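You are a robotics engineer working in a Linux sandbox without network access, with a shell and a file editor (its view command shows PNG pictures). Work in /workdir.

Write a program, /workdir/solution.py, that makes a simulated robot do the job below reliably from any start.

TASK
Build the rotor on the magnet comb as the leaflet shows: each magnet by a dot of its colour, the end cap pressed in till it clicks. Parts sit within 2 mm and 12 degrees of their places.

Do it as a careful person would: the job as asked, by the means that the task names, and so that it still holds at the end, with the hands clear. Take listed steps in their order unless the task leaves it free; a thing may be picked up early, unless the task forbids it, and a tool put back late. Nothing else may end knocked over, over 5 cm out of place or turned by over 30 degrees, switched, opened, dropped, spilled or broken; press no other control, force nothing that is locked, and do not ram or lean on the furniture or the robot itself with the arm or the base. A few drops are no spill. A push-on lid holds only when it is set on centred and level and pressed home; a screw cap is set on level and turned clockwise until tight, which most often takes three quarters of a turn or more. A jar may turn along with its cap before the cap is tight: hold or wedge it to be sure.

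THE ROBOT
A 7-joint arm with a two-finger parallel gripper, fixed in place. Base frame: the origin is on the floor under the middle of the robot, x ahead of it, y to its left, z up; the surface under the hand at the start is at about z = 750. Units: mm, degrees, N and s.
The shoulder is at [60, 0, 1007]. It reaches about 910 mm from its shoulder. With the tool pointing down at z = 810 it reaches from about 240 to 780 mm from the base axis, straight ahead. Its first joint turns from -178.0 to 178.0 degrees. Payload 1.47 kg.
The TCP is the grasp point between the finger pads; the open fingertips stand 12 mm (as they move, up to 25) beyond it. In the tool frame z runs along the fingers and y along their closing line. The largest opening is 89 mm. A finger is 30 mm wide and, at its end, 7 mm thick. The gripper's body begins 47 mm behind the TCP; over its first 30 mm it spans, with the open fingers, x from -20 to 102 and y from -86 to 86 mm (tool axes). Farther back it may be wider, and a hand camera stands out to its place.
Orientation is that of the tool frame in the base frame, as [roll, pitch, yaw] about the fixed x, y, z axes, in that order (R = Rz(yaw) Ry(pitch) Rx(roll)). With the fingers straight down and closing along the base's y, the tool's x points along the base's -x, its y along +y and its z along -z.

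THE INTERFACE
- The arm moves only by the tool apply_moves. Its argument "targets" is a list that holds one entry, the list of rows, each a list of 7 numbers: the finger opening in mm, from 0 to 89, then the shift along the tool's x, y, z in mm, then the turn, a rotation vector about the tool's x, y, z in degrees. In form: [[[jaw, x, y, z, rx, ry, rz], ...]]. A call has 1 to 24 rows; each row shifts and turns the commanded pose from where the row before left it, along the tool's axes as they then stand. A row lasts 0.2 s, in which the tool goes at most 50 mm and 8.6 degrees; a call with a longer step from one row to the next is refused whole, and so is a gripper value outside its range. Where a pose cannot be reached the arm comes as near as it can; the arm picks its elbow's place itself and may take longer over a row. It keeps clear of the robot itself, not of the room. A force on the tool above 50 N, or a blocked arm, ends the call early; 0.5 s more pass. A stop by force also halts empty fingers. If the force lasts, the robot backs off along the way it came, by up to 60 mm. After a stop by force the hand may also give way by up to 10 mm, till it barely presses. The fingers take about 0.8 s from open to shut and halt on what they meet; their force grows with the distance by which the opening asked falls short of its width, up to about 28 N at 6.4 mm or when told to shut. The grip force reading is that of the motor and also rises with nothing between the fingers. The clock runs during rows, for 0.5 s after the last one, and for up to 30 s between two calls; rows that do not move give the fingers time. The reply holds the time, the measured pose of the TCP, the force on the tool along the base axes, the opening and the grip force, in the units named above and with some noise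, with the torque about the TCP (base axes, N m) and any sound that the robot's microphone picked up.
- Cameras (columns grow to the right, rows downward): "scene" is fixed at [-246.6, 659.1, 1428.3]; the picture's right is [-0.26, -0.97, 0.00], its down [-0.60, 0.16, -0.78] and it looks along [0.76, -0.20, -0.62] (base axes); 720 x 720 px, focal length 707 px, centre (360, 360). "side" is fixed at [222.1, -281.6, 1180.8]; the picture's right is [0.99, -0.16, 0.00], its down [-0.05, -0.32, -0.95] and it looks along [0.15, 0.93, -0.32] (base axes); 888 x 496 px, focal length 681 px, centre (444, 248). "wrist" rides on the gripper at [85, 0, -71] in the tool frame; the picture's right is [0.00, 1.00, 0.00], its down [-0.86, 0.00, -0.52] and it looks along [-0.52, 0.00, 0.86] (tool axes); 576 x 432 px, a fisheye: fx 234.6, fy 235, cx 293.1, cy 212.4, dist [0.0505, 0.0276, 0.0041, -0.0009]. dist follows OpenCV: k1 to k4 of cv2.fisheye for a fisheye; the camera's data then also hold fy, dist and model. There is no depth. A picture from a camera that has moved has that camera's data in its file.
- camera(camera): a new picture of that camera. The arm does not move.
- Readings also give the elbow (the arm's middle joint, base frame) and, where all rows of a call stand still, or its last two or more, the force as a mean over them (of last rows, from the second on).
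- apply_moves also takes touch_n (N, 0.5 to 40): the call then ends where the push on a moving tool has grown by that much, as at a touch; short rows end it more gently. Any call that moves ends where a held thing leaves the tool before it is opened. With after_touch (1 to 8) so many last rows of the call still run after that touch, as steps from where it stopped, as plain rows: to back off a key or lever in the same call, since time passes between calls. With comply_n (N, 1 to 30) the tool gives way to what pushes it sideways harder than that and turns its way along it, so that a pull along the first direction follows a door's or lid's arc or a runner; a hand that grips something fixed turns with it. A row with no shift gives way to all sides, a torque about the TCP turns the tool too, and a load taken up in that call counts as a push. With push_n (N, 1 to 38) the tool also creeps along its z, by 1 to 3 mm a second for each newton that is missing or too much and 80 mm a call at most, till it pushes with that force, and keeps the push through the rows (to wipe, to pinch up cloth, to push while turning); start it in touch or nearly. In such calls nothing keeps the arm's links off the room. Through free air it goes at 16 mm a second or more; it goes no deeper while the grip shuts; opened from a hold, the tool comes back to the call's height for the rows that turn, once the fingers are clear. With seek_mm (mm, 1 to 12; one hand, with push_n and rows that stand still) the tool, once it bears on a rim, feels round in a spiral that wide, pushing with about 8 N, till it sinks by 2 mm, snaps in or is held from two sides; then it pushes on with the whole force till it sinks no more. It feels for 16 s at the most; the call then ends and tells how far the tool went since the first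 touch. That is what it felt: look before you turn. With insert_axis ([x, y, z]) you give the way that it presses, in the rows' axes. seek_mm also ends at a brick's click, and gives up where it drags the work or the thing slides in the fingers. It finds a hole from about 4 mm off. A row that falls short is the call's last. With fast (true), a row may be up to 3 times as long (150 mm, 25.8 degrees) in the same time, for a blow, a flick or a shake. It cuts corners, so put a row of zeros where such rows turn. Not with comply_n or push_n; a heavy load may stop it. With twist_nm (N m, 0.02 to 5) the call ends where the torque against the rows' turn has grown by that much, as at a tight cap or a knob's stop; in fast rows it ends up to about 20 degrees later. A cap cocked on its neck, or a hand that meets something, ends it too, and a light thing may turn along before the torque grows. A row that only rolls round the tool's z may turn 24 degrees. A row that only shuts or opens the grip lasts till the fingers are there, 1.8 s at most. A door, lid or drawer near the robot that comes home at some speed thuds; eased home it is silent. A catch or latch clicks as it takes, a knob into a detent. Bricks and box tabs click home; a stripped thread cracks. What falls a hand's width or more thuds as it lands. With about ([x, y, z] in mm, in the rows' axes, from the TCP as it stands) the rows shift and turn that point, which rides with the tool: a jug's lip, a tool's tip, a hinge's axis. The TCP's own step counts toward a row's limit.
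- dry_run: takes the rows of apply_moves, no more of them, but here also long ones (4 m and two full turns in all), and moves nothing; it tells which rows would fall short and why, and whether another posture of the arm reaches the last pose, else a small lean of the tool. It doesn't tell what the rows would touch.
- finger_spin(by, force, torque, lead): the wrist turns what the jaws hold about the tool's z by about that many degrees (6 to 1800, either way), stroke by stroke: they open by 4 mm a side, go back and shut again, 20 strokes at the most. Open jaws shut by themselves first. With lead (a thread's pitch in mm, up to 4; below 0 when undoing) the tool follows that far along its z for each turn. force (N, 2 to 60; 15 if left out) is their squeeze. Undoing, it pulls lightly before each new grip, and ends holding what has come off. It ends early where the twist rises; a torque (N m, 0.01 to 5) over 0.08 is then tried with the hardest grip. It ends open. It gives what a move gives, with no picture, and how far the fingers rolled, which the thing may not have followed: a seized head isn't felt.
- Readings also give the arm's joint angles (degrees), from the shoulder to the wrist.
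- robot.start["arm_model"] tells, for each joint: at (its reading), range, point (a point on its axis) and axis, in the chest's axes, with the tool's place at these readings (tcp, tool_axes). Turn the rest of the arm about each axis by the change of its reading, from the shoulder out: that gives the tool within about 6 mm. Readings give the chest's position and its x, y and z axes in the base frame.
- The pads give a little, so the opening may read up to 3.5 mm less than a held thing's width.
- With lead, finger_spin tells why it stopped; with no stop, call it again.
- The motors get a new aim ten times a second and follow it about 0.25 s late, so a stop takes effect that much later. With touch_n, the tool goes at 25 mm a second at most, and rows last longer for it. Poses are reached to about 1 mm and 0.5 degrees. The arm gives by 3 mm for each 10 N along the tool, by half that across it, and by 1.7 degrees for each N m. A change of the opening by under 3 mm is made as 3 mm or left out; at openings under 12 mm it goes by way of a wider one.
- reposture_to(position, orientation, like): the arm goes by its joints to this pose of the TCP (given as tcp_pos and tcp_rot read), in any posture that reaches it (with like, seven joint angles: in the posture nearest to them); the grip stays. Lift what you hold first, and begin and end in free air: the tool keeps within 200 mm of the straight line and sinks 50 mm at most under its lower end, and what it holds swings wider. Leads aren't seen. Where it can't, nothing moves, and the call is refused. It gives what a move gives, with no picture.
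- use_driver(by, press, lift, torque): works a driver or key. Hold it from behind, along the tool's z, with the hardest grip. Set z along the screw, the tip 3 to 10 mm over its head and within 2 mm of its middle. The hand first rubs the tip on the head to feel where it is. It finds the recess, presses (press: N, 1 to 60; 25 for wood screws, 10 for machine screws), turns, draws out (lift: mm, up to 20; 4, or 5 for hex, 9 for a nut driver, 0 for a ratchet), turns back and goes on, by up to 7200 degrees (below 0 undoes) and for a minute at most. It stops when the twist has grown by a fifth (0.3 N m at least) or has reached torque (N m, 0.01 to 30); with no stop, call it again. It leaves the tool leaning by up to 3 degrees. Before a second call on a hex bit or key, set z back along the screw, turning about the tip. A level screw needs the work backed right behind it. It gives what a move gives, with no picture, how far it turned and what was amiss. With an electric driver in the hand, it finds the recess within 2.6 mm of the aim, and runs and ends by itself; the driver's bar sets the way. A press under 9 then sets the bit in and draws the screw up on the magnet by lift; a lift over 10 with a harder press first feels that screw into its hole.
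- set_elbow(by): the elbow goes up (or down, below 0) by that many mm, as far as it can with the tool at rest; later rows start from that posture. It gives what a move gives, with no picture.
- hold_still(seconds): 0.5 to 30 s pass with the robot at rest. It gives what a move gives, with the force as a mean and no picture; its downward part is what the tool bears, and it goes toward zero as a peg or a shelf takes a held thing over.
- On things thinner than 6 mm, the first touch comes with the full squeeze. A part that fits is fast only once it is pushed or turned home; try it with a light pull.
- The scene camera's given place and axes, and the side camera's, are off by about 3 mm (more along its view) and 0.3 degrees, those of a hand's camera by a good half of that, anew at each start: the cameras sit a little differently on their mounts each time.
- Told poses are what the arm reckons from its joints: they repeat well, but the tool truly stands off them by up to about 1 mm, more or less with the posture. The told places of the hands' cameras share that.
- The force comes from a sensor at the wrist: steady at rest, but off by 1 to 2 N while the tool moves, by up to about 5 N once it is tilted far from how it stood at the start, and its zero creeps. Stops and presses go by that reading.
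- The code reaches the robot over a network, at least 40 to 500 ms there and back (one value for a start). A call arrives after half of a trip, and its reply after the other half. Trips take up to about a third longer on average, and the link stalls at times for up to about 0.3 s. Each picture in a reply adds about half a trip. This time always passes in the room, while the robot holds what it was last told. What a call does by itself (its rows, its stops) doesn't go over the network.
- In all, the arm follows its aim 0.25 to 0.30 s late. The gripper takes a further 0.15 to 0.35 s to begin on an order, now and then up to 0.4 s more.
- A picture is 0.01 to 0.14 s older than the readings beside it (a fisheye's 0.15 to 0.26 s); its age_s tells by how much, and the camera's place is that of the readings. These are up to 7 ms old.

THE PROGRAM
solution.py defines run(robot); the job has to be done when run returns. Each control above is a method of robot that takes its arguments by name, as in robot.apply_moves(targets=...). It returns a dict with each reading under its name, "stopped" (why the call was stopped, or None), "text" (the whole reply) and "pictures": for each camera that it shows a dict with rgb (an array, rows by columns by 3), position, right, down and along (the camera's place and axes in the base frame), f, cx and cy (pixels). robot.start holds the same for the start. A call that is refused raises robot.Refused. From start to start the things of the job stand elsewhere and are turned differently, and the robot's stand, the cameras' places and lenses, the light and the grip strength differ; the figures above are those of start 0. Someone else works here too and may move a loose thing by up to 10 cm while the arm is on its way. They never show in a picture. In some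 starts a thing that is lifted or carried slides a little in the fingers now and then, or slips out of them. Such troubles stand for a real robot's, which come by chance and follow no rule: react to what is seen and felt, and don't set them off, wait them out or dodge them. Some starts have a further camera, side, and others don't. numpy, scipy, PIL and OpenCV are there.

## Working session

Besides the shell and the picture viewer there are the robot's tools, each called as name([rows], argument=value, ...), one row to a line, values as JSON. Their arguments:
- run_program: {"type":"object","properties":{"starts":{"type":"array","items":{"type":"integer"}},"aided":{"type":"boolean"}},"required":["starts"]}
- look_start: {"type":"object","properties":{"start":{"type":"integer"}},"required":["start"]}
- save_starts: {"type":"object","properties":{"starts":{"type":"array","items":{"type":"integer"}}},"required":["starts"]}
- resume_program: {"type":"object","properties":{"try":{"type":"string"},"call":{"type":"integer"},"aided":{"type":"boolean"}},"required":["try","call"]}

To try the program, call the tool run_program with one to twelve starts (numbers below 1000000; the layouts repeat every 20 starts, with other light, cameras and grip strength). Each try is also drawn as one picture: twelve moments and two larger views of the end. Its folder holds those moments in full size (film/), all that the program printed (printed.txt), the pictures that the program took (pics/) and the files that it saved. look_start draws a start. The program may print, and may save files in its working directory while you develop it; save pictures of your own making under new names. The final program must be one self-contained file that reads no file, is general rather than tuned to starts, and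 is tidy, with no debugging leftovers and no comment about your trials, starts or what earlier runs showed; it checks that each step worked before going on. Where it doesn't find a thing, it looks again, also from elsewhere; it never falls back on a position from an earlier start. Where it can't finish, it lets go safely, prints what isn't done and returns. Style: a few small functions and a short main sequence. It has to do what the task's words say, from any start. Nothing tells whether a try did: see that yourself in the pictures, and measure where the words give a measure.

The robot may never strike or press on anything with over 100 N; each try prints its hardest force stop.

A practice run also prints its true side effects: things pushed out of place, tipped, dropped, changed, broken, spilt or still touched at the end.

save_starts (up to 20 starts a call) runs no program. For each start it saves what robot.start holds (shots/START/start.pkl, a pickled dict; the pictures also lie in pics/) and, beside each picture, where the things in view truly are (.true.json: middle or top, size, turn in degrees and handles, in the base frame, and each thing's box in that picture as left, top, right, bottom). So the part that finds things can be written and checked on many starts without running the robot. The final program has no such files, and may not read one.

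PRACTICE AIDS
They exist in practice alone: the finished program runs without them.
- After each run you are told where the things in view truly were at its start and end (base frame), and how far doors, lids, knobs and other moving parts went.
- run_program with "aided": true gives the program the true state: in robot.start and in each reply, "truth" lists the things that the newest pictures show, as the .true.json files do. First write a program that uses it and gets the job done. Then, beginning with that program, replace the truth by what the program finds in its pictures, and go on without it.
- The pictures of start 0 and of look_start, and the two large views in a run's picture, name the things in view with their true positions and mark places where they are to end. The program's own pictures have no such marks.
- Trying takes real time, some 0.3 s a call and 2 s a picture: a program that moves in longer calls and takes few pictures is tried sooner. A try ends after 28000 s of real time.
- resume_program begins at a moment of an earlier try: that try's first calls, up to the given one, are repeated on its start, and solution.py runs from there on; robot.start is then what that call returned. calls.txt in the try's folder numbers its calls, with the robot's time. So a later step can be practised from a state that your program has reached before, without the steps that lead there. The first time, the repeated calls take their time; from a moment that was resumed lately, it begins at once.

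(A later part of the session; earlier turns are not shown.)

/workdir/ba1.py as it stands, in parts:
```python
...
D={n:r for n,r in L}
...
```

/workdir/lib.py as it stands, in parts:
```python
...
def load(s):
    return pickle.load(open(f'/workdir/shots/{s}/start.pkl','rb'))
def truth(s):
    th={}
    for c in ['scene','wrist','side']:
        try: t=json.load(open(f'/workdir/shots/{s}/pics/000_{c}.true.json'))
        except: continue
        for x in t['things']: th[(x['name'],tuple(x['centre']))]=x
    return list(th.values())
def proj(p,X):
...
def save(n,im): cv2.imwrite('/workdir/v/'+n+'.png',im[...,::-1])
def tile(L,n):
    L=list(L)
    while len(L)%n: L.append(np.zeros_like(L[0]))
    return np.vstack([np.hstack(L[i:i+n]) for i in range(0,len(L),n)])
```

View /workdir/v/a.png

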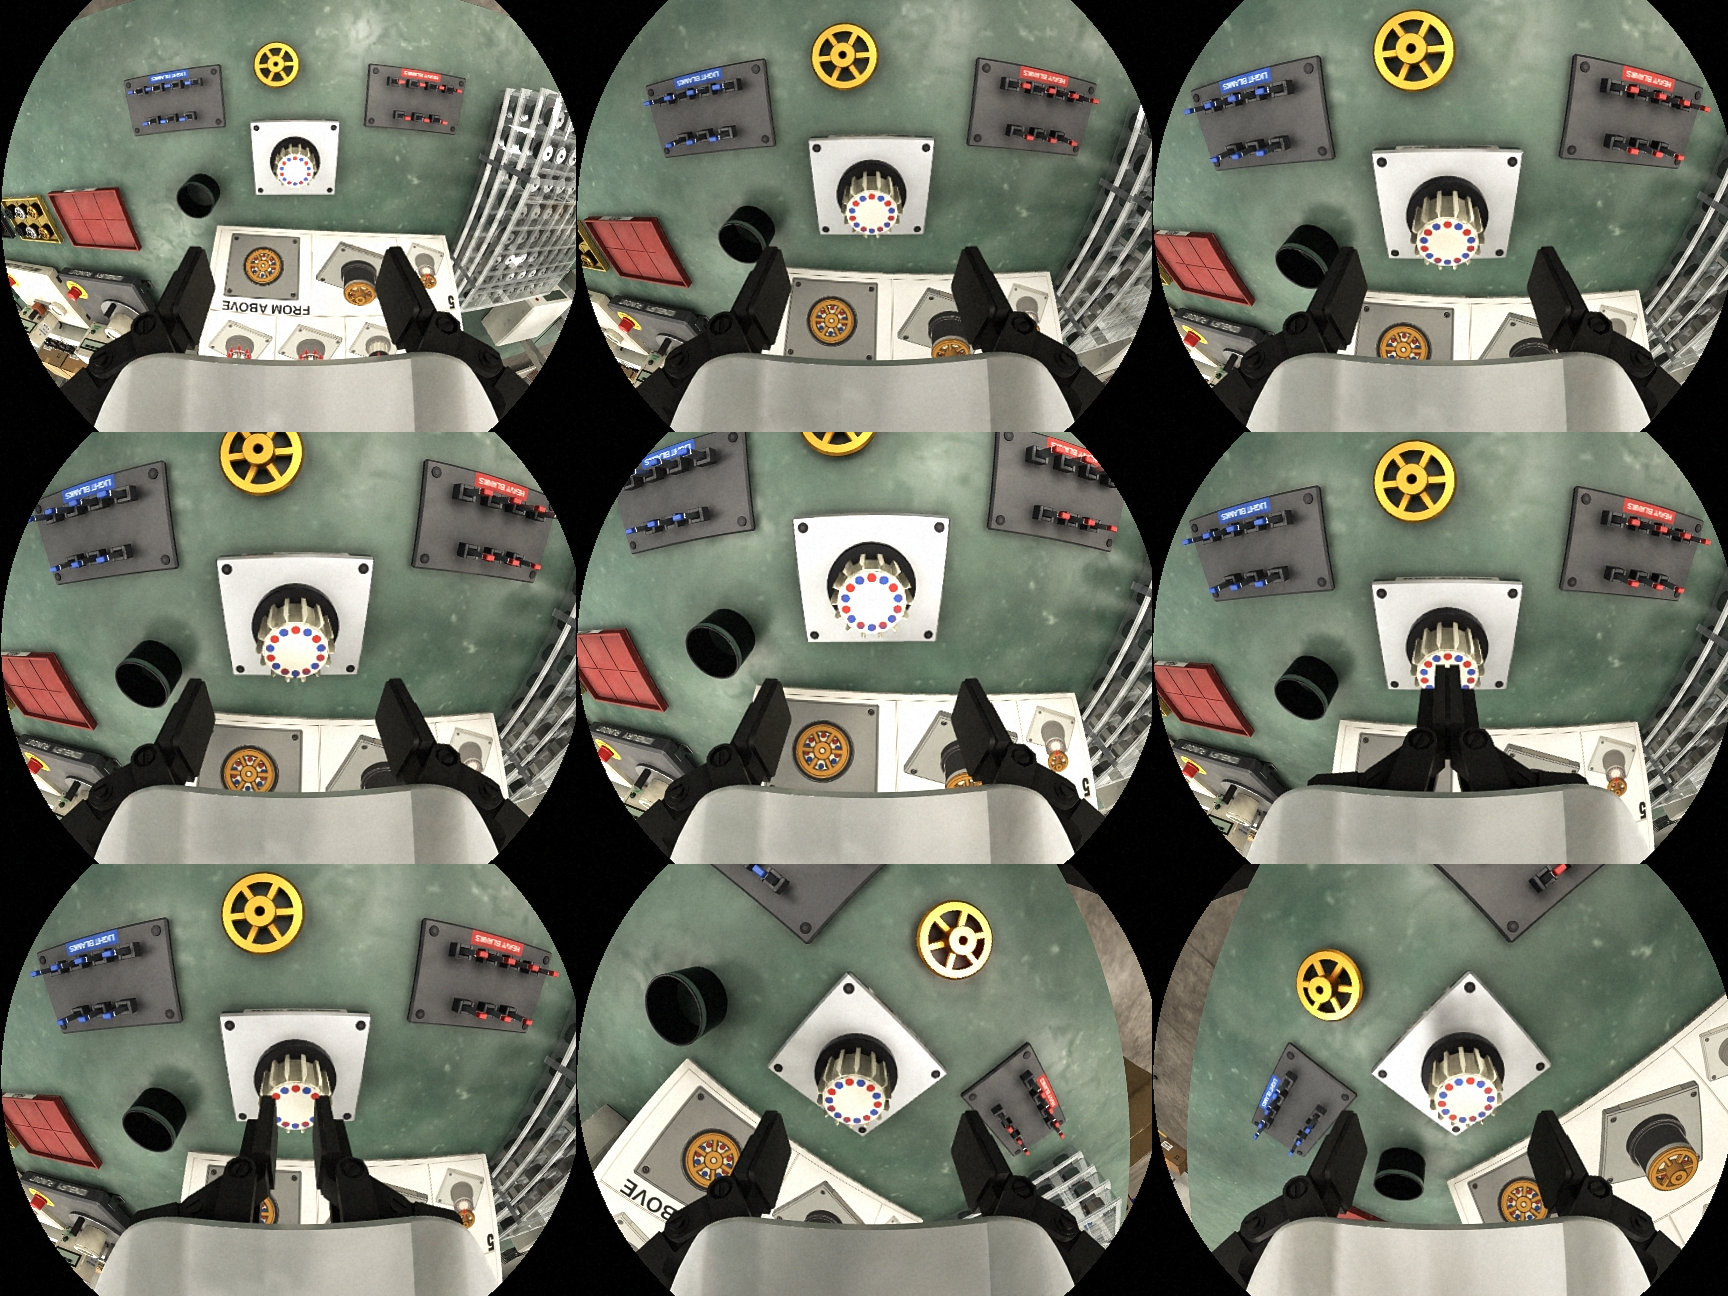

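View /workdir/v/b.png

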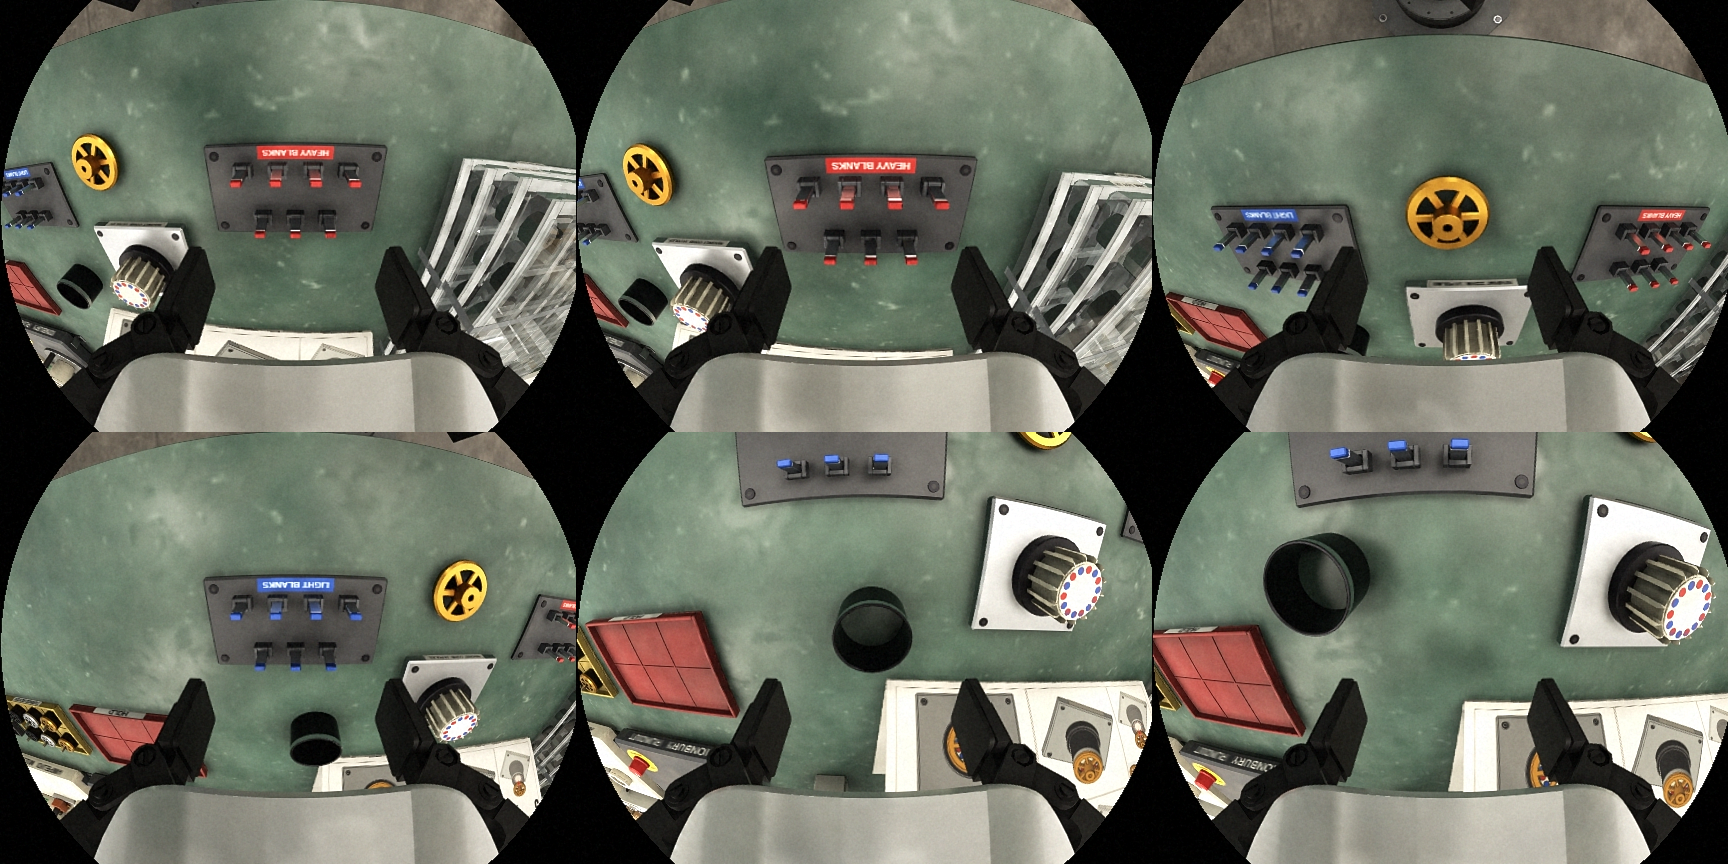

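```bash
cd /workdir; python3 - <<'E'
s=open('ba1.py').read().split('\n')
s=s[:5]+["for n in ['high','c860','y90','y0']: print({k:v for k,v in D[n]['pictures']['wrist'].items() if k!='rgb'})"]+s[8:]
open('ba1.py','w').write('\n'.join(s))
E
python3 ba1.py
```

```text
{'position': array([ 280.6,  337.2, 1070. ]), 'right': array([-7.041e-01,  7.102e-01, -6.000e-04]), 'down': array([0.6086, 0.6037, 0.515 ]), 'along': array([ 0.366 ,  0.3621, -0.8573]), 'f': 234.6, 'cx': 293.1, 'cy': 212.4, 'fy': 235.0, 'dist': array([ 0.0505,  0.0276,  0.0041, -0.0009]), 'model': 'fisheye', 'age_s': 0.181}
{'position': array([280. , 337.6, 930.7]), 'right': array([-7.042e-01,  7.101e-01, -5.000e-04]), 'down': array([0.6086, 0.6039, 0.5148]), 'along': array([ 0.3659,  0.3621, -0.8574]), 'f': 234.6, 'cx': 293.1, 'cy': 212.4, 'fy': 235.0, 'dist': array([ 0.0505,  0.0276,  0.0041, -0.0009]), 'model': 'fisheye', 'age_s': 0.197}
{'position': array([340.6, 312. , 930.2]), 'right': array([-1.    ,  0.0033,  0.0014]), 'down': array([0.0035, 0.8545, 0.5196]), 'along': array([ 4.000e-04,  5.196e-01, -8.545e-01]), 'f': 234.6, 'cx': 293.1, 'cy': 212.4, 'fy': 235.0, 'dist': array([ 0.0505,  0.0276,  0.0041, -0.0009]), 'model': 'fisheye', 'age_s': 0.196}
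{'position': array([255.7, 396.7, 930. ]), 'right': array([0.001 , 1.    , 0.0038]), 'down': array([ 0.8558, -0.0027,  0.5172]), 'along': array([ 0.5173,  0.0029, -0.8558]), 'f': 234.6, 'cx': 293.1, 'cy': 212.4, 'fy': 235.0, 'dist': array([ 0.0505,  0.0276,  0.0041, -0.0009]), 'model': 'fisheye', 'age_s': 0.179}
dict_keys(['stopped', 'text', 'taken', 'truth', 'pictures'])
[{'name': 'steel rotor ring', 'centre': [493.0, 342.0, 769.0], 'size': [58.0, 58.0, 38.0], 'yaw': 25.0, 'tilt': 0, 'foot_top_z': [750.0, 788.0]}, {'name': 'spoked end cap', 'centre': [280.0, 305.0, 761.0], 'size': [58.0, 58.0, 23.0], 'yaw': -162.0, 'tilt': 0, 'foot_top_z': [750.0, 773.0]}]
[401 320]
```

View /workdir/v/a.png

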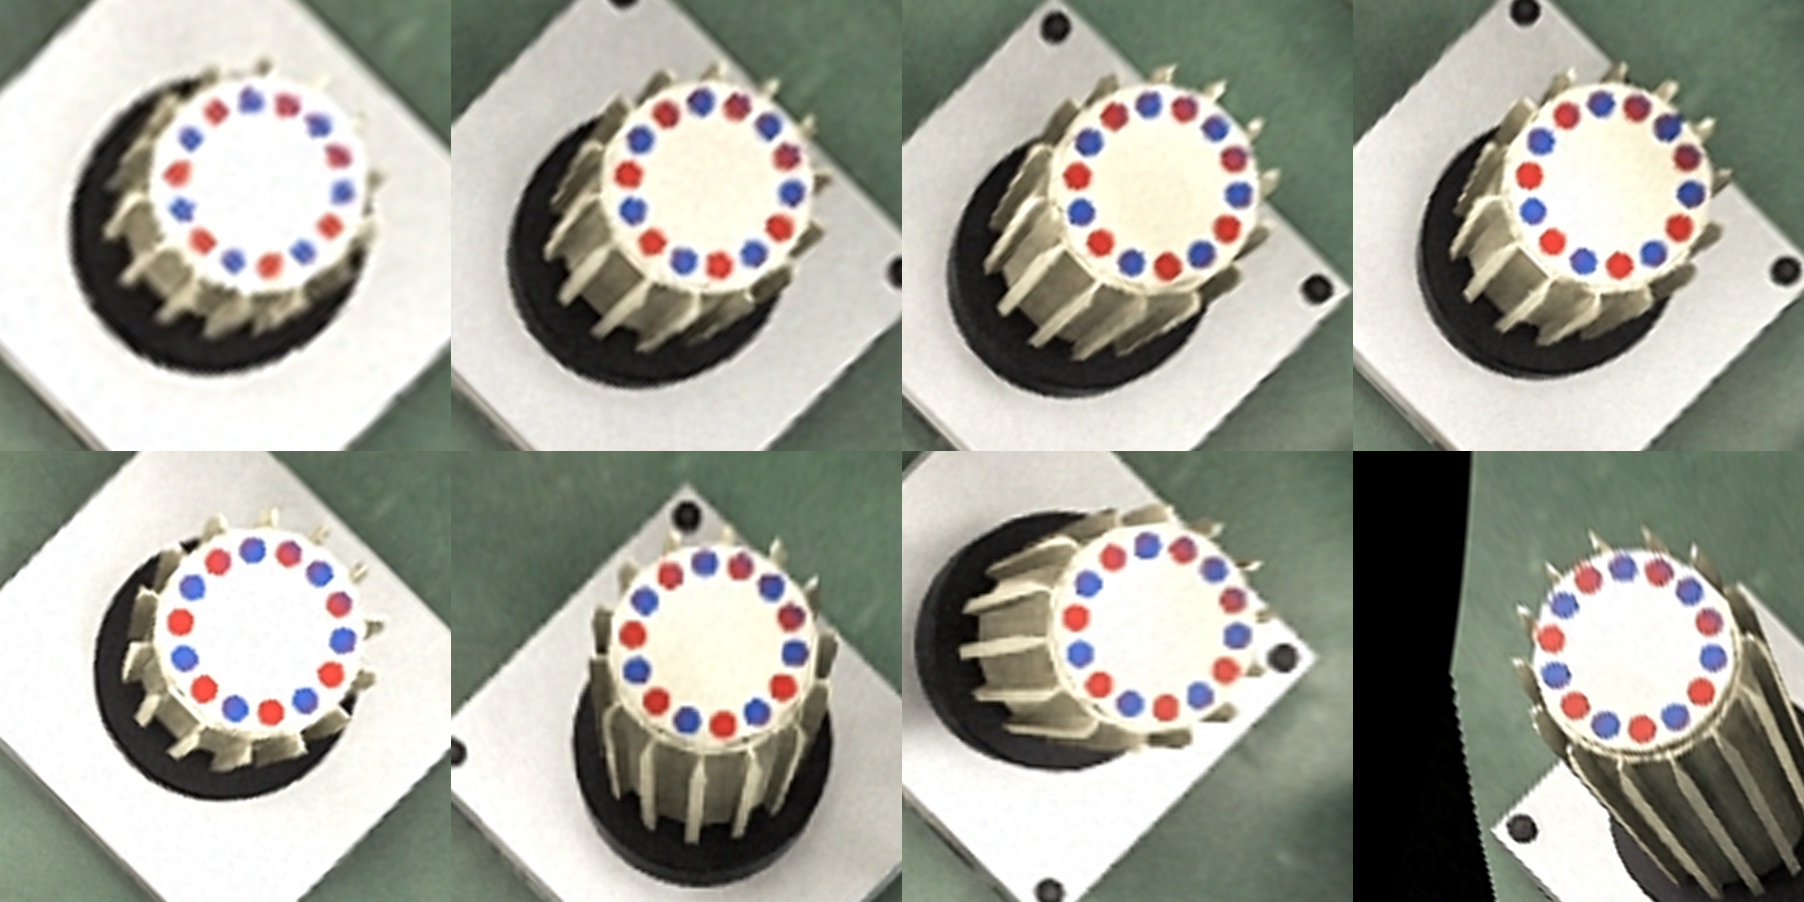

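View /workdir/v/b.png

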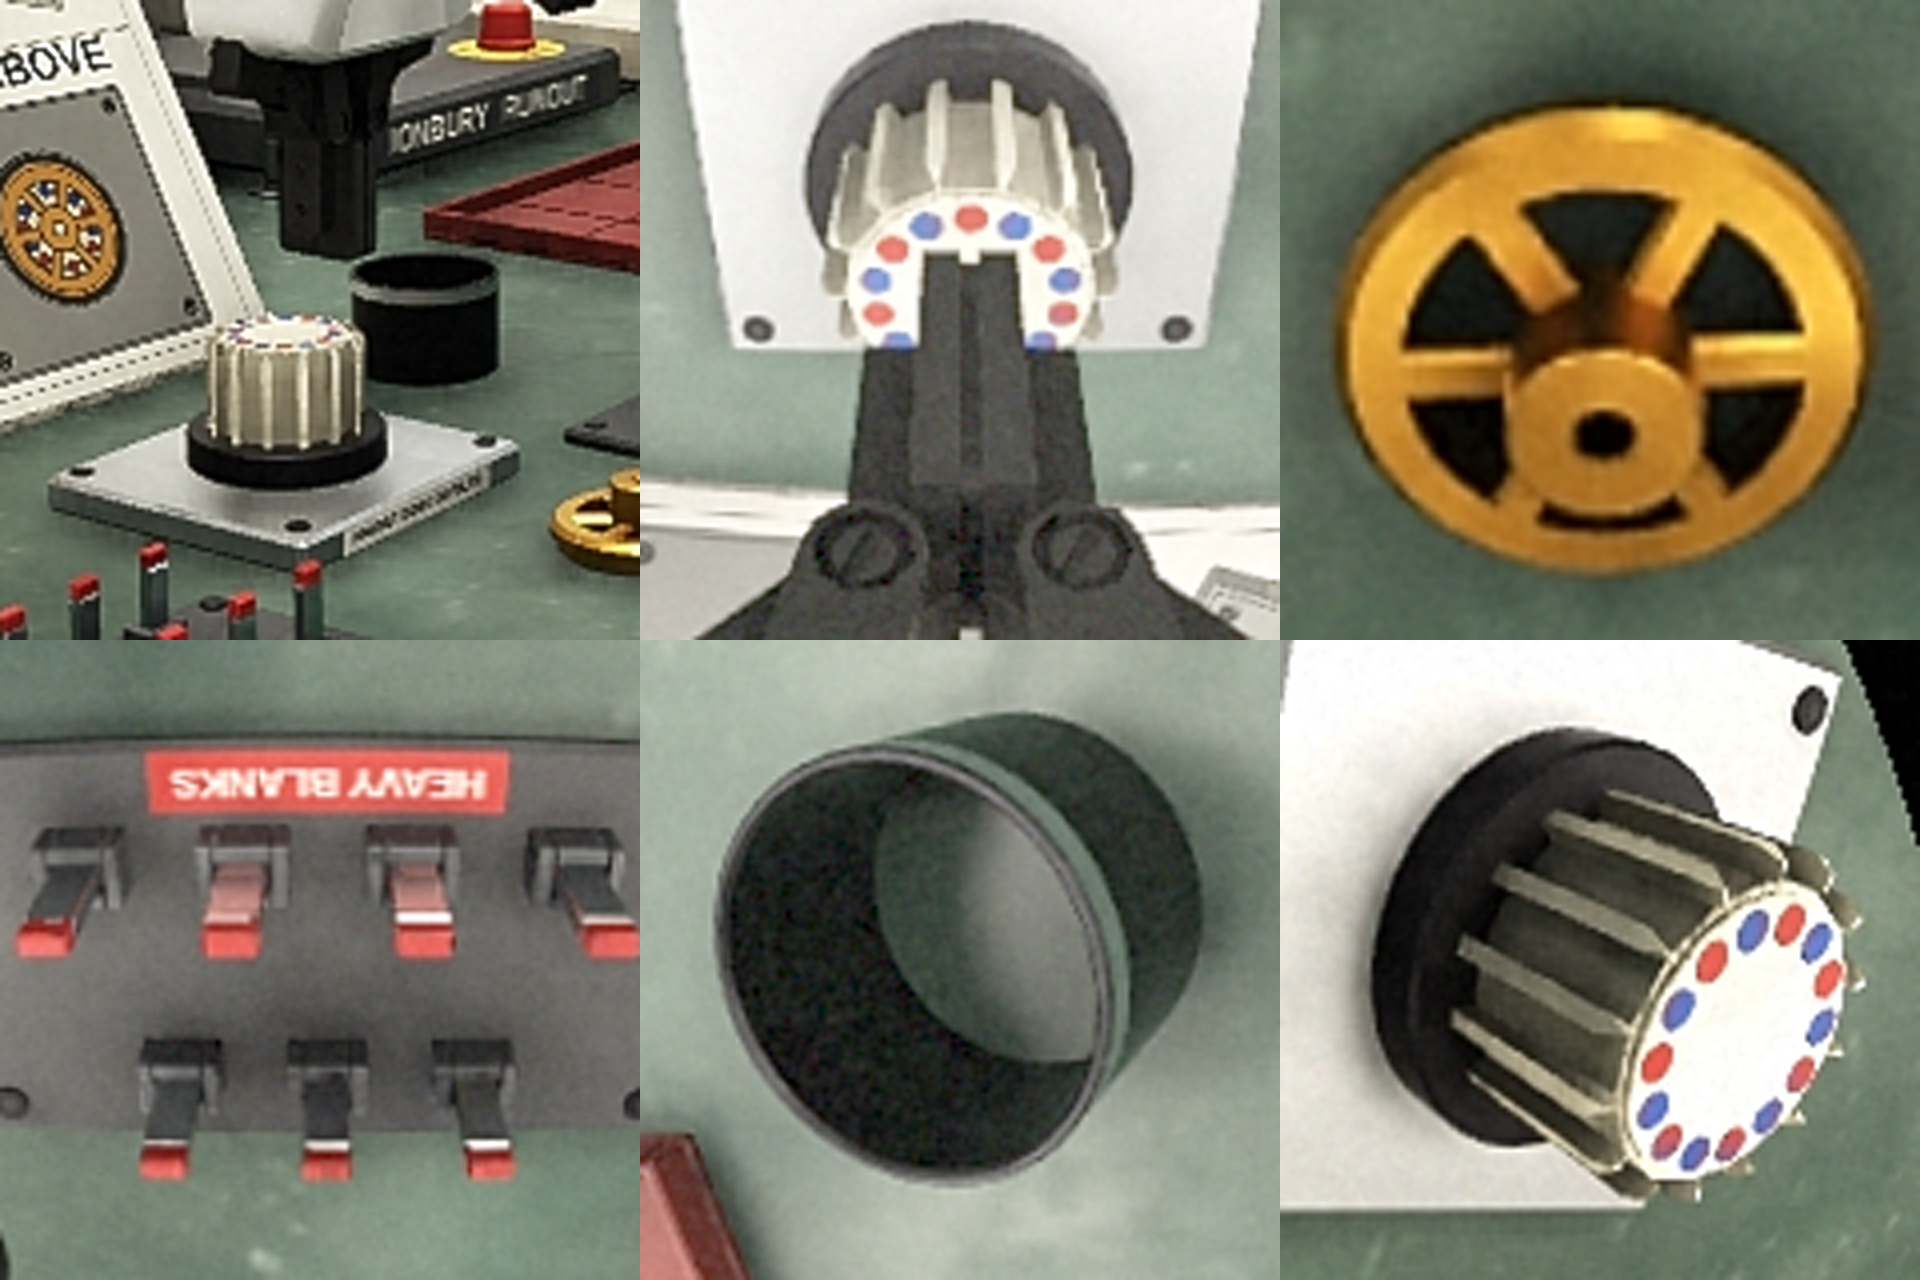

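```bash
cd /workdir; cat >> lib.py <<'E'
from scipy.optimize import least_squares
from scipy.spatial.transform import Rotation as Rot
def corr(p,d):
    A=np.array([p['right'],p['down'],p['along']]).T
    q=dict(p);q['position']=p['position']+A@d[:3]
    A=A@Rot.from_rotvec(d[3:],degrees=True).as_matrix()
    q['right'],q['down'],q['along']=A.T
    return q
def samp(p,X):
    uv=proj(p,X).astype(np.float32);sh=uv.shape[:-1];uv=uv.reshape(-1,sh[-1],2)
    return cv2.remap(p['rgb'].astype(np.float32),uv[...,0],uv[...,1],cv2.INTER_LINEAR).reshape(*sh,3)
def dots(c,z,r,a):
    t=np.radians(a+np.arange(14)*360/14)
    return np.stack([c[0]+r*np.cos(t),c[1]+r*np.sin(t),np.full(14,z)],-1)
def centroids(p,P):
    g=np.arange(-3.6,3.61,.2);G=np.stack(np.meshgrid(g,g),-1).reshape(-1,2);G=G[np.hypot(*G.T)<3.6]
    G=np.c_[G,np.zeros(len(G))];P=P.copy()
    for i in range(8):
        v=samp(p,P[:,None]+G).min(-1)
        lo=np.percentile(v,15,axis=1)[:,None];hi=np.percentile(v,85,axis=1)[:,None]
        w=np.clip(((hi-v)/(hi-lo)-.2)/.6,0,1)
        P+=(w@G)/w.sum(1)[:,None]
    return P
E
cat > ba2.py <<'E'
from lib import *
L=pickle.load(open('runs/003_start3/log.pkl','rb'));D={n:r['pictures'].get('wrist') for n,r in L}
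names=['high','c900','c860','c860b','c870c','y90','y0','ring','ring2']
obs=[]
for n in names:
    p=D[n];best=None
    for dx in np.arange(-6,6.1,1):
      for dy in np.arange(-6,6.1,1):
        v=samp(p,dots([351+dx,409+dy],806,16.5,20.5)[None])[0]
        s=((v[:,0]-v[:,2])*(-1)**np.arange(14)).sum()
        if best is None or s>best[0]:best=(s,dx,dy)
    P=centroids(p,dots([351+best[1],409+best[2]],806,16.5,20.5));obs.append(proj(p,P));print(n,best,P.mean(0).round(2))
def res(x):
    return np.concatenate([(proj(corr(D[n],x[5:]),dots(x[:2],x[2],x[3],x[4]))-o).ravel() for n,o in zip(names,obs)]+[x[5:8]/1.5*.2,x[8:]/.17*.2])
s=least_squares(res,[351,409,806,16.5,20.5,0,0,0,0,0,0]);print(s.x.round(3))
r=s.fun[:-6].reshape(len(names),14,2)
for n,e in zip(names,r):print(n,e.mean(0).round(2),e.std(0).round(2))
np.save('d3.npy',s.x)
E
python3 ba2.py
```

```text
high (np.float64(1341.9208984375), np.float64(0.0), np.float64(0.0)) [350.95 409.46 806.  ]
c900 (np.float64(1533.94140625), np.float64(0.0), np.float64(0.0)) [350.74 409.25 806.  ]
c860 (np.float64(1555.3720703125), np.float64(-1.0), np.float64(0.0)) [350.11 408.91 806.  ]
c860b (np.float64(1614.0322265625), np.float64(-1.0), np.float64(0.0)) [350.36 409.13 806.  ]
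c870c (np.float64(1903.41015625), np.float64(0.0), np.float64(0.0)) [351.27 410.   806.  ]
y90 (np.float64(1557.791015625), np.float64(0.0), np.float64(-2.0)) [351.48 407.44 806.  ]
y0 (np.float64(1520.4609375), np.float64(-1.0), np.float64(1.0)) [349.83 410.84 806.  ]
ring (np.float64(1466.958984375), np.float64(3.0), np.float64(-2.0)) [354.38 407.47 806.  ]
ring2 (np.float64(1434.4404296875), np.float64(3.0), np.float64(-3.0)) [354.75 406.59 806.  ]
[ 3.52764e+02  4.10329e+02  8.02586e+02  1.67760e+01  1.93660e+01
 -1.01400e+00 -2.35000e-01  7.10000e-02 -1.39000e-01  4.90000e-02
 -1.00000e-02]
high [0.08 0.06] [0.1  0.07]
c900 [ 0.17 -0.18] [0.07 0.08]
c860 [-0.04 -0.07] [0.06 0.06]
c860b [0.02 0.22] [0.07 0.12]
c870c [ 0.07 -0.25] [0.07 0.05]
y90 [-0.14  0.09] [0.05 0.07]
y0 [-0.05  0.18] [0.08 0.07]
ring [ 0.14 -0.13] [0.1  0.06]
ring2 [-0.21  0.06] [0.2  0.09]
```

```bash
cd /workdir; cat > lf.py <<'E'
from lib import *
L=pickle.load(open('runs/003_start3/log.pkl','rb'));D={n:r['pictures'].get('wrist') for n,r in L}
def ray(p,uv):
    uv=np.array(uv,float)
    if p.get('model')=='fisheye':
        K=np.array([[p['f'],0,p['cx']],[0,p['fy'],p['cy']],[0,0,1]]);xy=cv2.fisheye.undistortPoints(uv.reshape(1,1,2),K,p['dist']).ravel()
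    else: xy=(uv-[p['cx'],p['cy']])/p['f']
    d=xy[0]*p['right']+xy[1]*p['down']+p['along'];return d/np.linalg.norm(d)
def tri(A):
    M=0;b=0
    for p,uv in A:
        d=ray(p,uv);P=np.eye(3)-np.outer(d,d);M=M+P;b=b+P@p['position']
    return np.linalg.solve(M,b)
sc=load(3)['pictures']['scene'];f=lambda x,y:(330+x/3.5,y/3.5)
u=np.array([1,-1,0])/2**.5;v=np.array([1,1,0])/2**.5;c=np.array([352.8,410.3,750])
P=[tri([(sc,f(805,1095)),(D['high'],(263,266)),(D['c900'],(255,321)),(D['c870c'],(247,319))]),
 tri([(sc,f(897,1420)),(D['high'],(215,226)),(D['c870c'],(180,254))]),
 tri([(sc,f(63,662)),(D['high'],(448,236)),(D['c870c'],(498,262))])]
for X in P: print(((X-c)@u).round(1),((X-c)@v).round(1),X[2].round(1))
up=(P[0]-P[1]);up-=u*(up@u);up/=np.linalg.norm(up);print('lean from vertical',np.degrees(np.arccos(up[2])))
r3=np.mean([t['centre'] for t in truth(3) if 'magnet' in t['name']],0)
off=P[0]-r3
T=[]
for s in [3,2,4,5,7,9,11,12,13,19]:
    t=truth(s);m=np.mean([x['centre'] for x in t if 'magnet' in x['name']],0);yaw=[x['yaw'] for x in t if 'magnet' in x['name']][0]
    R=Rot.from_euler('z',yaw+45,degrees=True)
    g=np.arange(-70,70,.4)
    X=m+R.apply(off)+g[None,:,None]*R.apply(u)-g[:,None,None]*R.apply(up)
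    T.append(samp(load(s)['pictures']['scene'],X).astype(np.uint8))
save('a',tile(T,5))
E
python3 lf.py
```

```text
47.0 147.5 811.1
129.1 110.8 757.4
-298.7 145.8 748.0
lean from vertical 34.402578720472725
```

View /workdir/v/a.png

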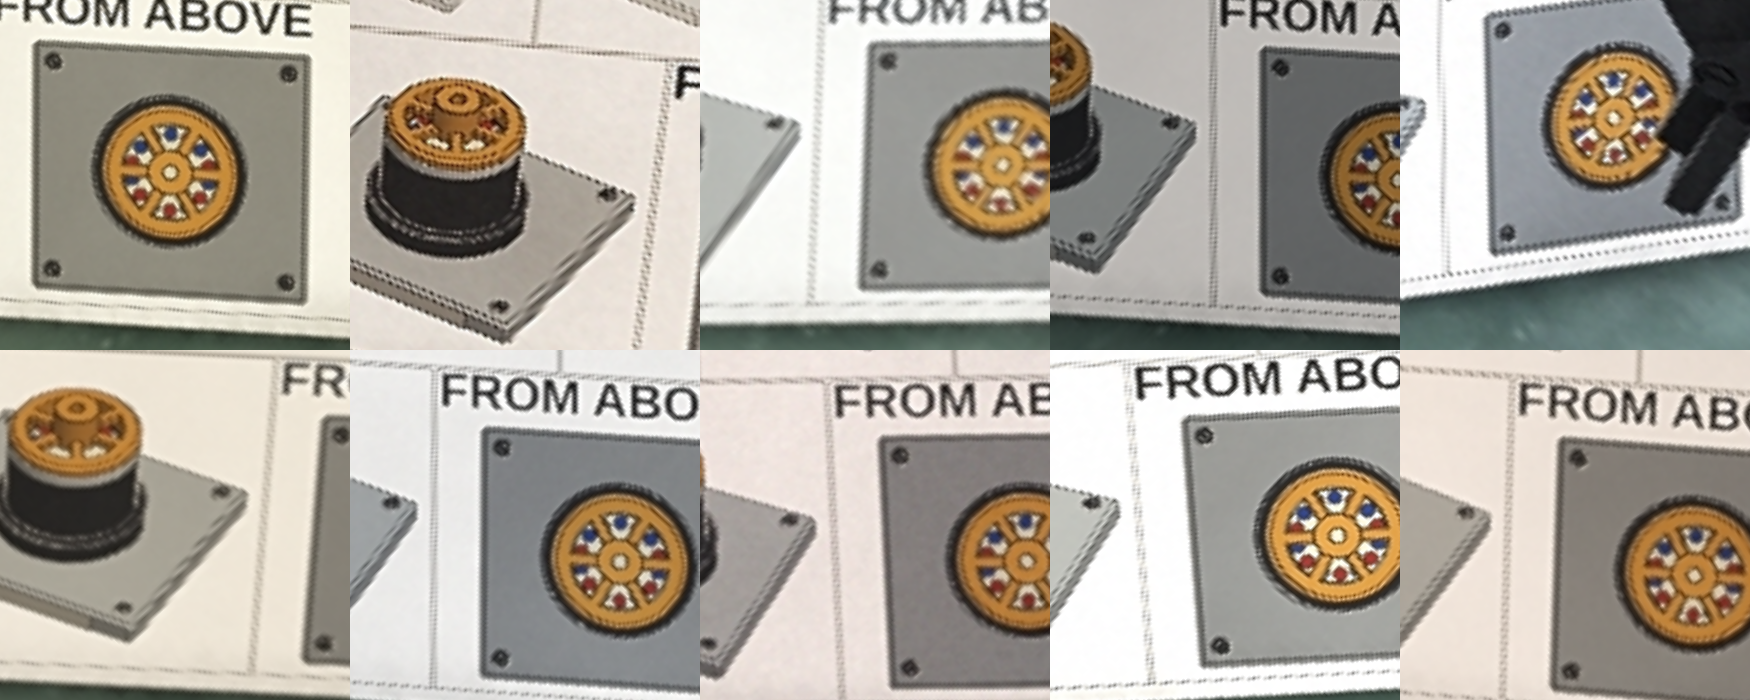

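```bash
cd /workdir; cat > xb.py <<'E'
import numpy as np, pickle
from scipy.spatial.transform import Rotation as Rot
def rot(r): return Rot.from_euler('xyz', r['tcp_rot'], degrees=True)
def down(yaw, tilt=0):
    return Rot.from_euler('z', yaw, degrees=True)*Rot.from_euler('y', 180+tilt, degrees=True)
class Arm:
    def __init__(s, robot):
        s.robot=robot; s.r=robot.start; s.jaw=89; s.log=[]
        if 'tcp_pos' not in s.r: s.r=robot.hold_still(seconds=0.5)
        s.p=np.array(s.r['tcp_pos']); s.R=rot(s.r)
        s.jaw=min(89,round(s.r['opening'])) if s.r['gripper_force']<5 else 0
    def go(s,p=None,R=None,jaw=None,step=40,still=2,**kw):
        if jaw is not None: s.jaw=jaw
        R=s.R if R is None else R
        p=np.array(s.p if p is None else p,float)
        w=(s.R.inv()*R).as_rotvec(degrees=True)
        n=int(max(1,np.ceil(np.linalg.norm(p-s.p)/step),np.ceil(np.linalg.norm(w)/8)))
        rows=[];Rc=s.R
        for i in range(n):
            rows.append([s.jaw,*Rc.inv().apply((p-s.p)/n),*(w/n)]); Rc=Rc*Rot.from_rotvec(w/n,degrees=True)
        rows+=[[s.jaw,0,0,0,0,0,0]]*still
        rows=[[float(x) for x in r] for r in rows]
        for i in range(0,len(rows),24):
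            s.r=s.robot.apply_moves(targets=[rows[i:i+24]],**kw)
            if s.r['stopped']: break
        s.p=p;s.R=R
        r=s.r
        print('go',p.round(1),'e',(np.array(r['tcp_pos'])-p).round(2),(rot(r)*R.inv()).as_rotvec(degrees=True).round(1),r['stopped'],r['time_s'],'J3,7',r['joint angles'][2::4],'o',r['opening'],r['gripper_force'],'F',r.get('mean force',r['wrist_force']),[l for l in r['text'].split('\n') if 'sound' in l or 'hear' in l])
        if s.r['stopped']: s.p=np.array(s.r['tcp_pos'])
        return s.r
    def exact(s,p):
        for i in range(3):
            e=np.array(p)-s.r['tcp_pos']
            if np.abs(e[:2]).max()<.2: break
            s.go(s.p+e)
    def shot(s,name,cam='wrist'):
        r=s.robot.camera(camera=cam); s.log.append((name,{**s.r,**r})); pickle.dump(s.log,open('log.pkl','wb')); return r
def thing(r,n): return [t for t in r['truth'] if n in t['name']]
E
cat xb.py - > solution.py <<'E'
def run(robot):
    a=Arm(robot)
    c=np.array([352.8,410.3])
    a.go([*c,1000],down(-45))
    a.go([*c,850],jaw=0)
    r=a.go([*c,815],step=2,touch_n=3); print(r['text'])
    a.go([*c,850]); a.go([*c,850],jaw=58)
    a.go([*c,850],jaw=30); 
    a.go([*c,815],step=2,touch_n=3)
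    a.go([*c,850]);a.go([*c,870],jaw=89)
    for i in range(3):
        t=thing(a.shot('ring'),'ring')[0]['centre']
        a.go([t[0],t[1],870 if i==0 else 830],down(0))
    t=thing(a.shot('ring'),'ring')[0]['centre']
    a.go([t[0],t[1],790]);a.shot('ringpre')
    r=a.go(jaw=0,still=3); print(r['text']);a.shot('ringheld')
    a.go([t[0],t[1],860]);a.shot('ringup')
    a.go([*c,860]); a.go([*c,848]);a.exact([*c,848]); print(thing(a.shot('ringabove'),'ring'))
    a.go([*c,805],step=2,touch_n=4); print(thing(a.shot('ringon'),'ring'))
    a.go(jaw=75,still=3);a.go([*c,860]); print(thing(a.shot('ringdone'),'ring'))
    a.go([*c,860],down(-45),jaw=20);a.shot('ringdone2')
    m=[184,422]
    a.go([*m,860],down(-135));a.go([*m,825],down(-225)); a.exact([*m,825]);a.shot('mag')
    a.go([*m,803]); a.shot('magpre');a.go(jaw=0,still=3);a.shot('magheld')
    a.go([*m,865],step=10);print(thing(a.shot('magup'),'red'))
    th=19.4+2*360/7; s=c+24.3*np.array([np.cos(np.radians(th)),np.sin(np.radians(th))])
    a.go([*s,865],down(th-270));a.go([*s,858]);a.exact([*s,858]);print(thing(a.shot('magabove'),'red'))
    a.go([*s,834],step=1.5,touch_n=3);print(thing(a.shot('magin'),'red'));a.shot('s','side')
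    r=a.go(jaw=12,still=3);print(r['text']);a.go([*s,865]);print(thing(a.shot('magdone'),'red'))
    a.go([*c,865],jaw=89);a.shot('magdone2')
E
```

```text
(no output)
```

run_program(starts=[3], aided=true)

```text
start 3: the program ran to its end; ended at 90 s after 61 calls; force stops 0; side effects: none; picture: runs/004_start3/film.png
truly, at the start (base frame, mm): steel rotor ring middle [493.0, 342.0, 769.0], turned 25.0 degrees; red magnet blank middle [124.0, 481.0, 772.0], turned -45.0 degrees; red magnet blank middle [144.0, 461.0, 772.0], turned -45.0 degrees; red magnet blank middle [164.0, 441.0, 772.0], turned -45.0 degrees; red magnet blank middle [184.0, 422.0, 772.0], turned -45.0 degrees; red magnet blank middle [165.0, 502.0, 772.0], turned -45.0 degrees; red magnet blank middle [185.0, 482.0, 772.0], turned -45.0 degrees; red magnet blank middle [205.0, 463.0, 772.0], turned -45.0 degrees; blue magnet blank middle [365.0, 241.0, 772.0], turned -45.0 degrees; blue magnet blank middle [385.0, 221.0, 772.0], turned -45.0 degrees; blue magnet blank middle [404.0, 201.0, 772.0], turned -45.0 degrees; blue magnet blank middle [424.0, 181.0, 772.0], turned -45.0 degrees; blue magnet blank middle [406.0, 262.0, 772.0], turned -45.0 degrees; blue magnet blank middle [426.0, 242.0, 772.0], turned -45.0 degrees; blue magnet blank middle [445.0, 222.0, 772.0], turned -45.0 degrees; spoked end cap middle [280.0, 305.0, 761.0], turned -162.0 degrees
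truly, at the end (base frame, mm): steel rotor ring middle [353.0, 410.0, 793.0], turned 25.0 degrees; red magnet blank middle [124.0, 481.0, 772.0], turned -45.0 degrees; red magnet blank middle [144.0, 461.0, 772.0], turned -45.0 degrees; red magnet blank middle [164.0, 441.0, 772.0], turned -45.0 degrees; red magnet blank middle [340.0, 431.0, 790.0], turned 31.0 degrees; red magnet blank middle [165.0, 502.0, 772.0], turned -45.0 degrees; red magnet blank middle [185.0, 482.0, 772.0], turned -45.0 degrees; red magnet blank middle [205.0, 463.0, 772.0], turned -45.0 degrees; blue magnet blank middle [365.0, 241.0, 772.0], turned -45.0 degrees; blue magnet blank middle [385.0, 221.0, 772.0], turned -45.0 degrees; blue magnet blank middle [404.0, 201.0, 772.0], turned -45.0 degrees; blue magnet blank middle [424.0, 181.0, 772.0], turned -45.0 degrees; blue magnet blank middle [406.0, 262.0, 772.0], turned -45.0 degrees; blue magnet blank middle [426.0, 242.0, 772.0], turned -45.0 degrees; blue magnet blank middle [445.0, 222.0, 772.0], turned -45.0 degrees; spoked end cap middle [280.0, 305.0, 761.0], turned -162.0 degrees
, 441.0, 772.0], 'size': [8.0, 4.0, 32.0], 'yaw': -45.0, 'tilt': 0, 'foot_top_z': [756.0, 788.0]}, {'name': 'red magnet blank', 'centre': [340.0, 430.0, 812.0], 'size': [8.0, 4.0, 32.0], 'yaw': 32.0, 'tilt': 0, 'foot_top_z': [796.0, 828.0]}, {'name': 'red magnet blank', 'centre': [165.0, 502.0, 772.0], 'size': [8.0, 4.0, 32.0], 'yaw': -45.0, 'tilt': 0, 'foot_top_z': [756.0, 788.0]}, {'name': 'red magnet blank', 'centre': [185.0, 482.0, 772.0], 'size': [8.0, 4.0, 32.0], 'yaw': -45.0, 'tilt': 0, 'foot_top_z': [756.0, 788.0]}, {'name': 'red magnet blank', 'centre': [205.0, 463.0, 772.0], 'size': [8.0, 4.0, 32.0], 'yaw': -45.0, 'tilt': 0, 'foot_top_z': [756.0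, 788.0]}]
go [339.6 430.8 843.1] e [-0.7 -0.2  0.4] [ 0.   0.1 -0.2] None 85.7 J3,7 [-15.7, 20.2] o 12.0 0.0 F [0.51, 0.08, -0.1] []
time_s: 85.7
tcp_pos: [338.9, 430.6, 843.5]
tcp_rot: [-179.9, 0.1, 32.1]
wrist_force: [0.1, -0.1, 0.1]
mean force: [0.51, 0.08, -0.1]
wrist_torque: [0.02, 0.02, 0.0]
opening: 12.0
gripper_force: 0.0
joint angles: [71.9, 17.8, -15.7, 116.6, 6.7, 46.5, 20.2]
elbow: [116.0, 125.9, 1271.0]
joints allow a turn about the tool's z of: [180.0, -210.0]
chest position: [0.1, -0.1, 1006.9]
chest axes: [[1.0, 0.0, 0.0], [0.0, 1.0, 0.0], [0.0, 0.0, 1.0]]
go [339.8 430.8 865. ] e [-0.73  0.05  0.3 ] [ 0.   0.1 -0.2] None 87.1 J3,7 [-15.8, 20.9] o 12.0 0.1 F [0.1, -0.02, 0.2] []
[{'name': 'red magnet blank', 'centre': [124.0, 481.0, 772.0], 'size': [8.0, 4.0, 32.0], 'yaw': -45.0, 'tilt': 0, 'foot_top_z': [756.0, 788.0]}, {'name': 'red magnet blank', 'centre': [144.0, 461.0, 772.0], 'size': [8.0, 4.0, 32.0], 'yaw': -45.0, 'tilt': 0, 'foot_top_z': [756.0, 788.0]}, {'name': 'red magnet blank', 'centre': [164.0, 441.0, 772.0], 'size': [8.0, 4.0, 32.0], 'yaw': -45.0, 'tilt': 0, 'foot_top_z': [756.0, 788.0]}, {'name': 'red magnet blank', 'centre': [340.0, 431.0, 790.0], 'size': [8.0, 4.0, 32.0], 'yaw': 31.0, 'tilt': 0, 'foot_top_z': [774.0, 806.0]}, {'name': 'red magnet blank', 'centre': [165.0, 502.0, 772.0], 'size': [8.0, 4.0, 32.0], 'yaw': -45.0, 'tilt': 0, 'foot_top_z': [756.0, 788.0]}, {'name': 'red magnet blank', 'centre': [185.0, 482.0, 772.0], 'size': [8.0, 4.0, 32.0], 'yaw': -45.0, 'tilt': 0, 'foot_top_z': [756.0, 788.0]}, {'name': 'red magnet blank', 'centre': [205.0, 463.0, 772.0], 'size': [8.0, 4.0, 32.0], 'yaw': -45.0, 'tilt': 0, 'foot_top_z': [756.0, 788.0]}]
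go [352.8 410.3 865. ] e [-0.5 -0.4  0.2] [-0.1  0.1 -0.2] None 89.4 J3,7 [-16.5, 18.5] o 88.3 0.0 F [0.3, -0.09, -0.15] []
```

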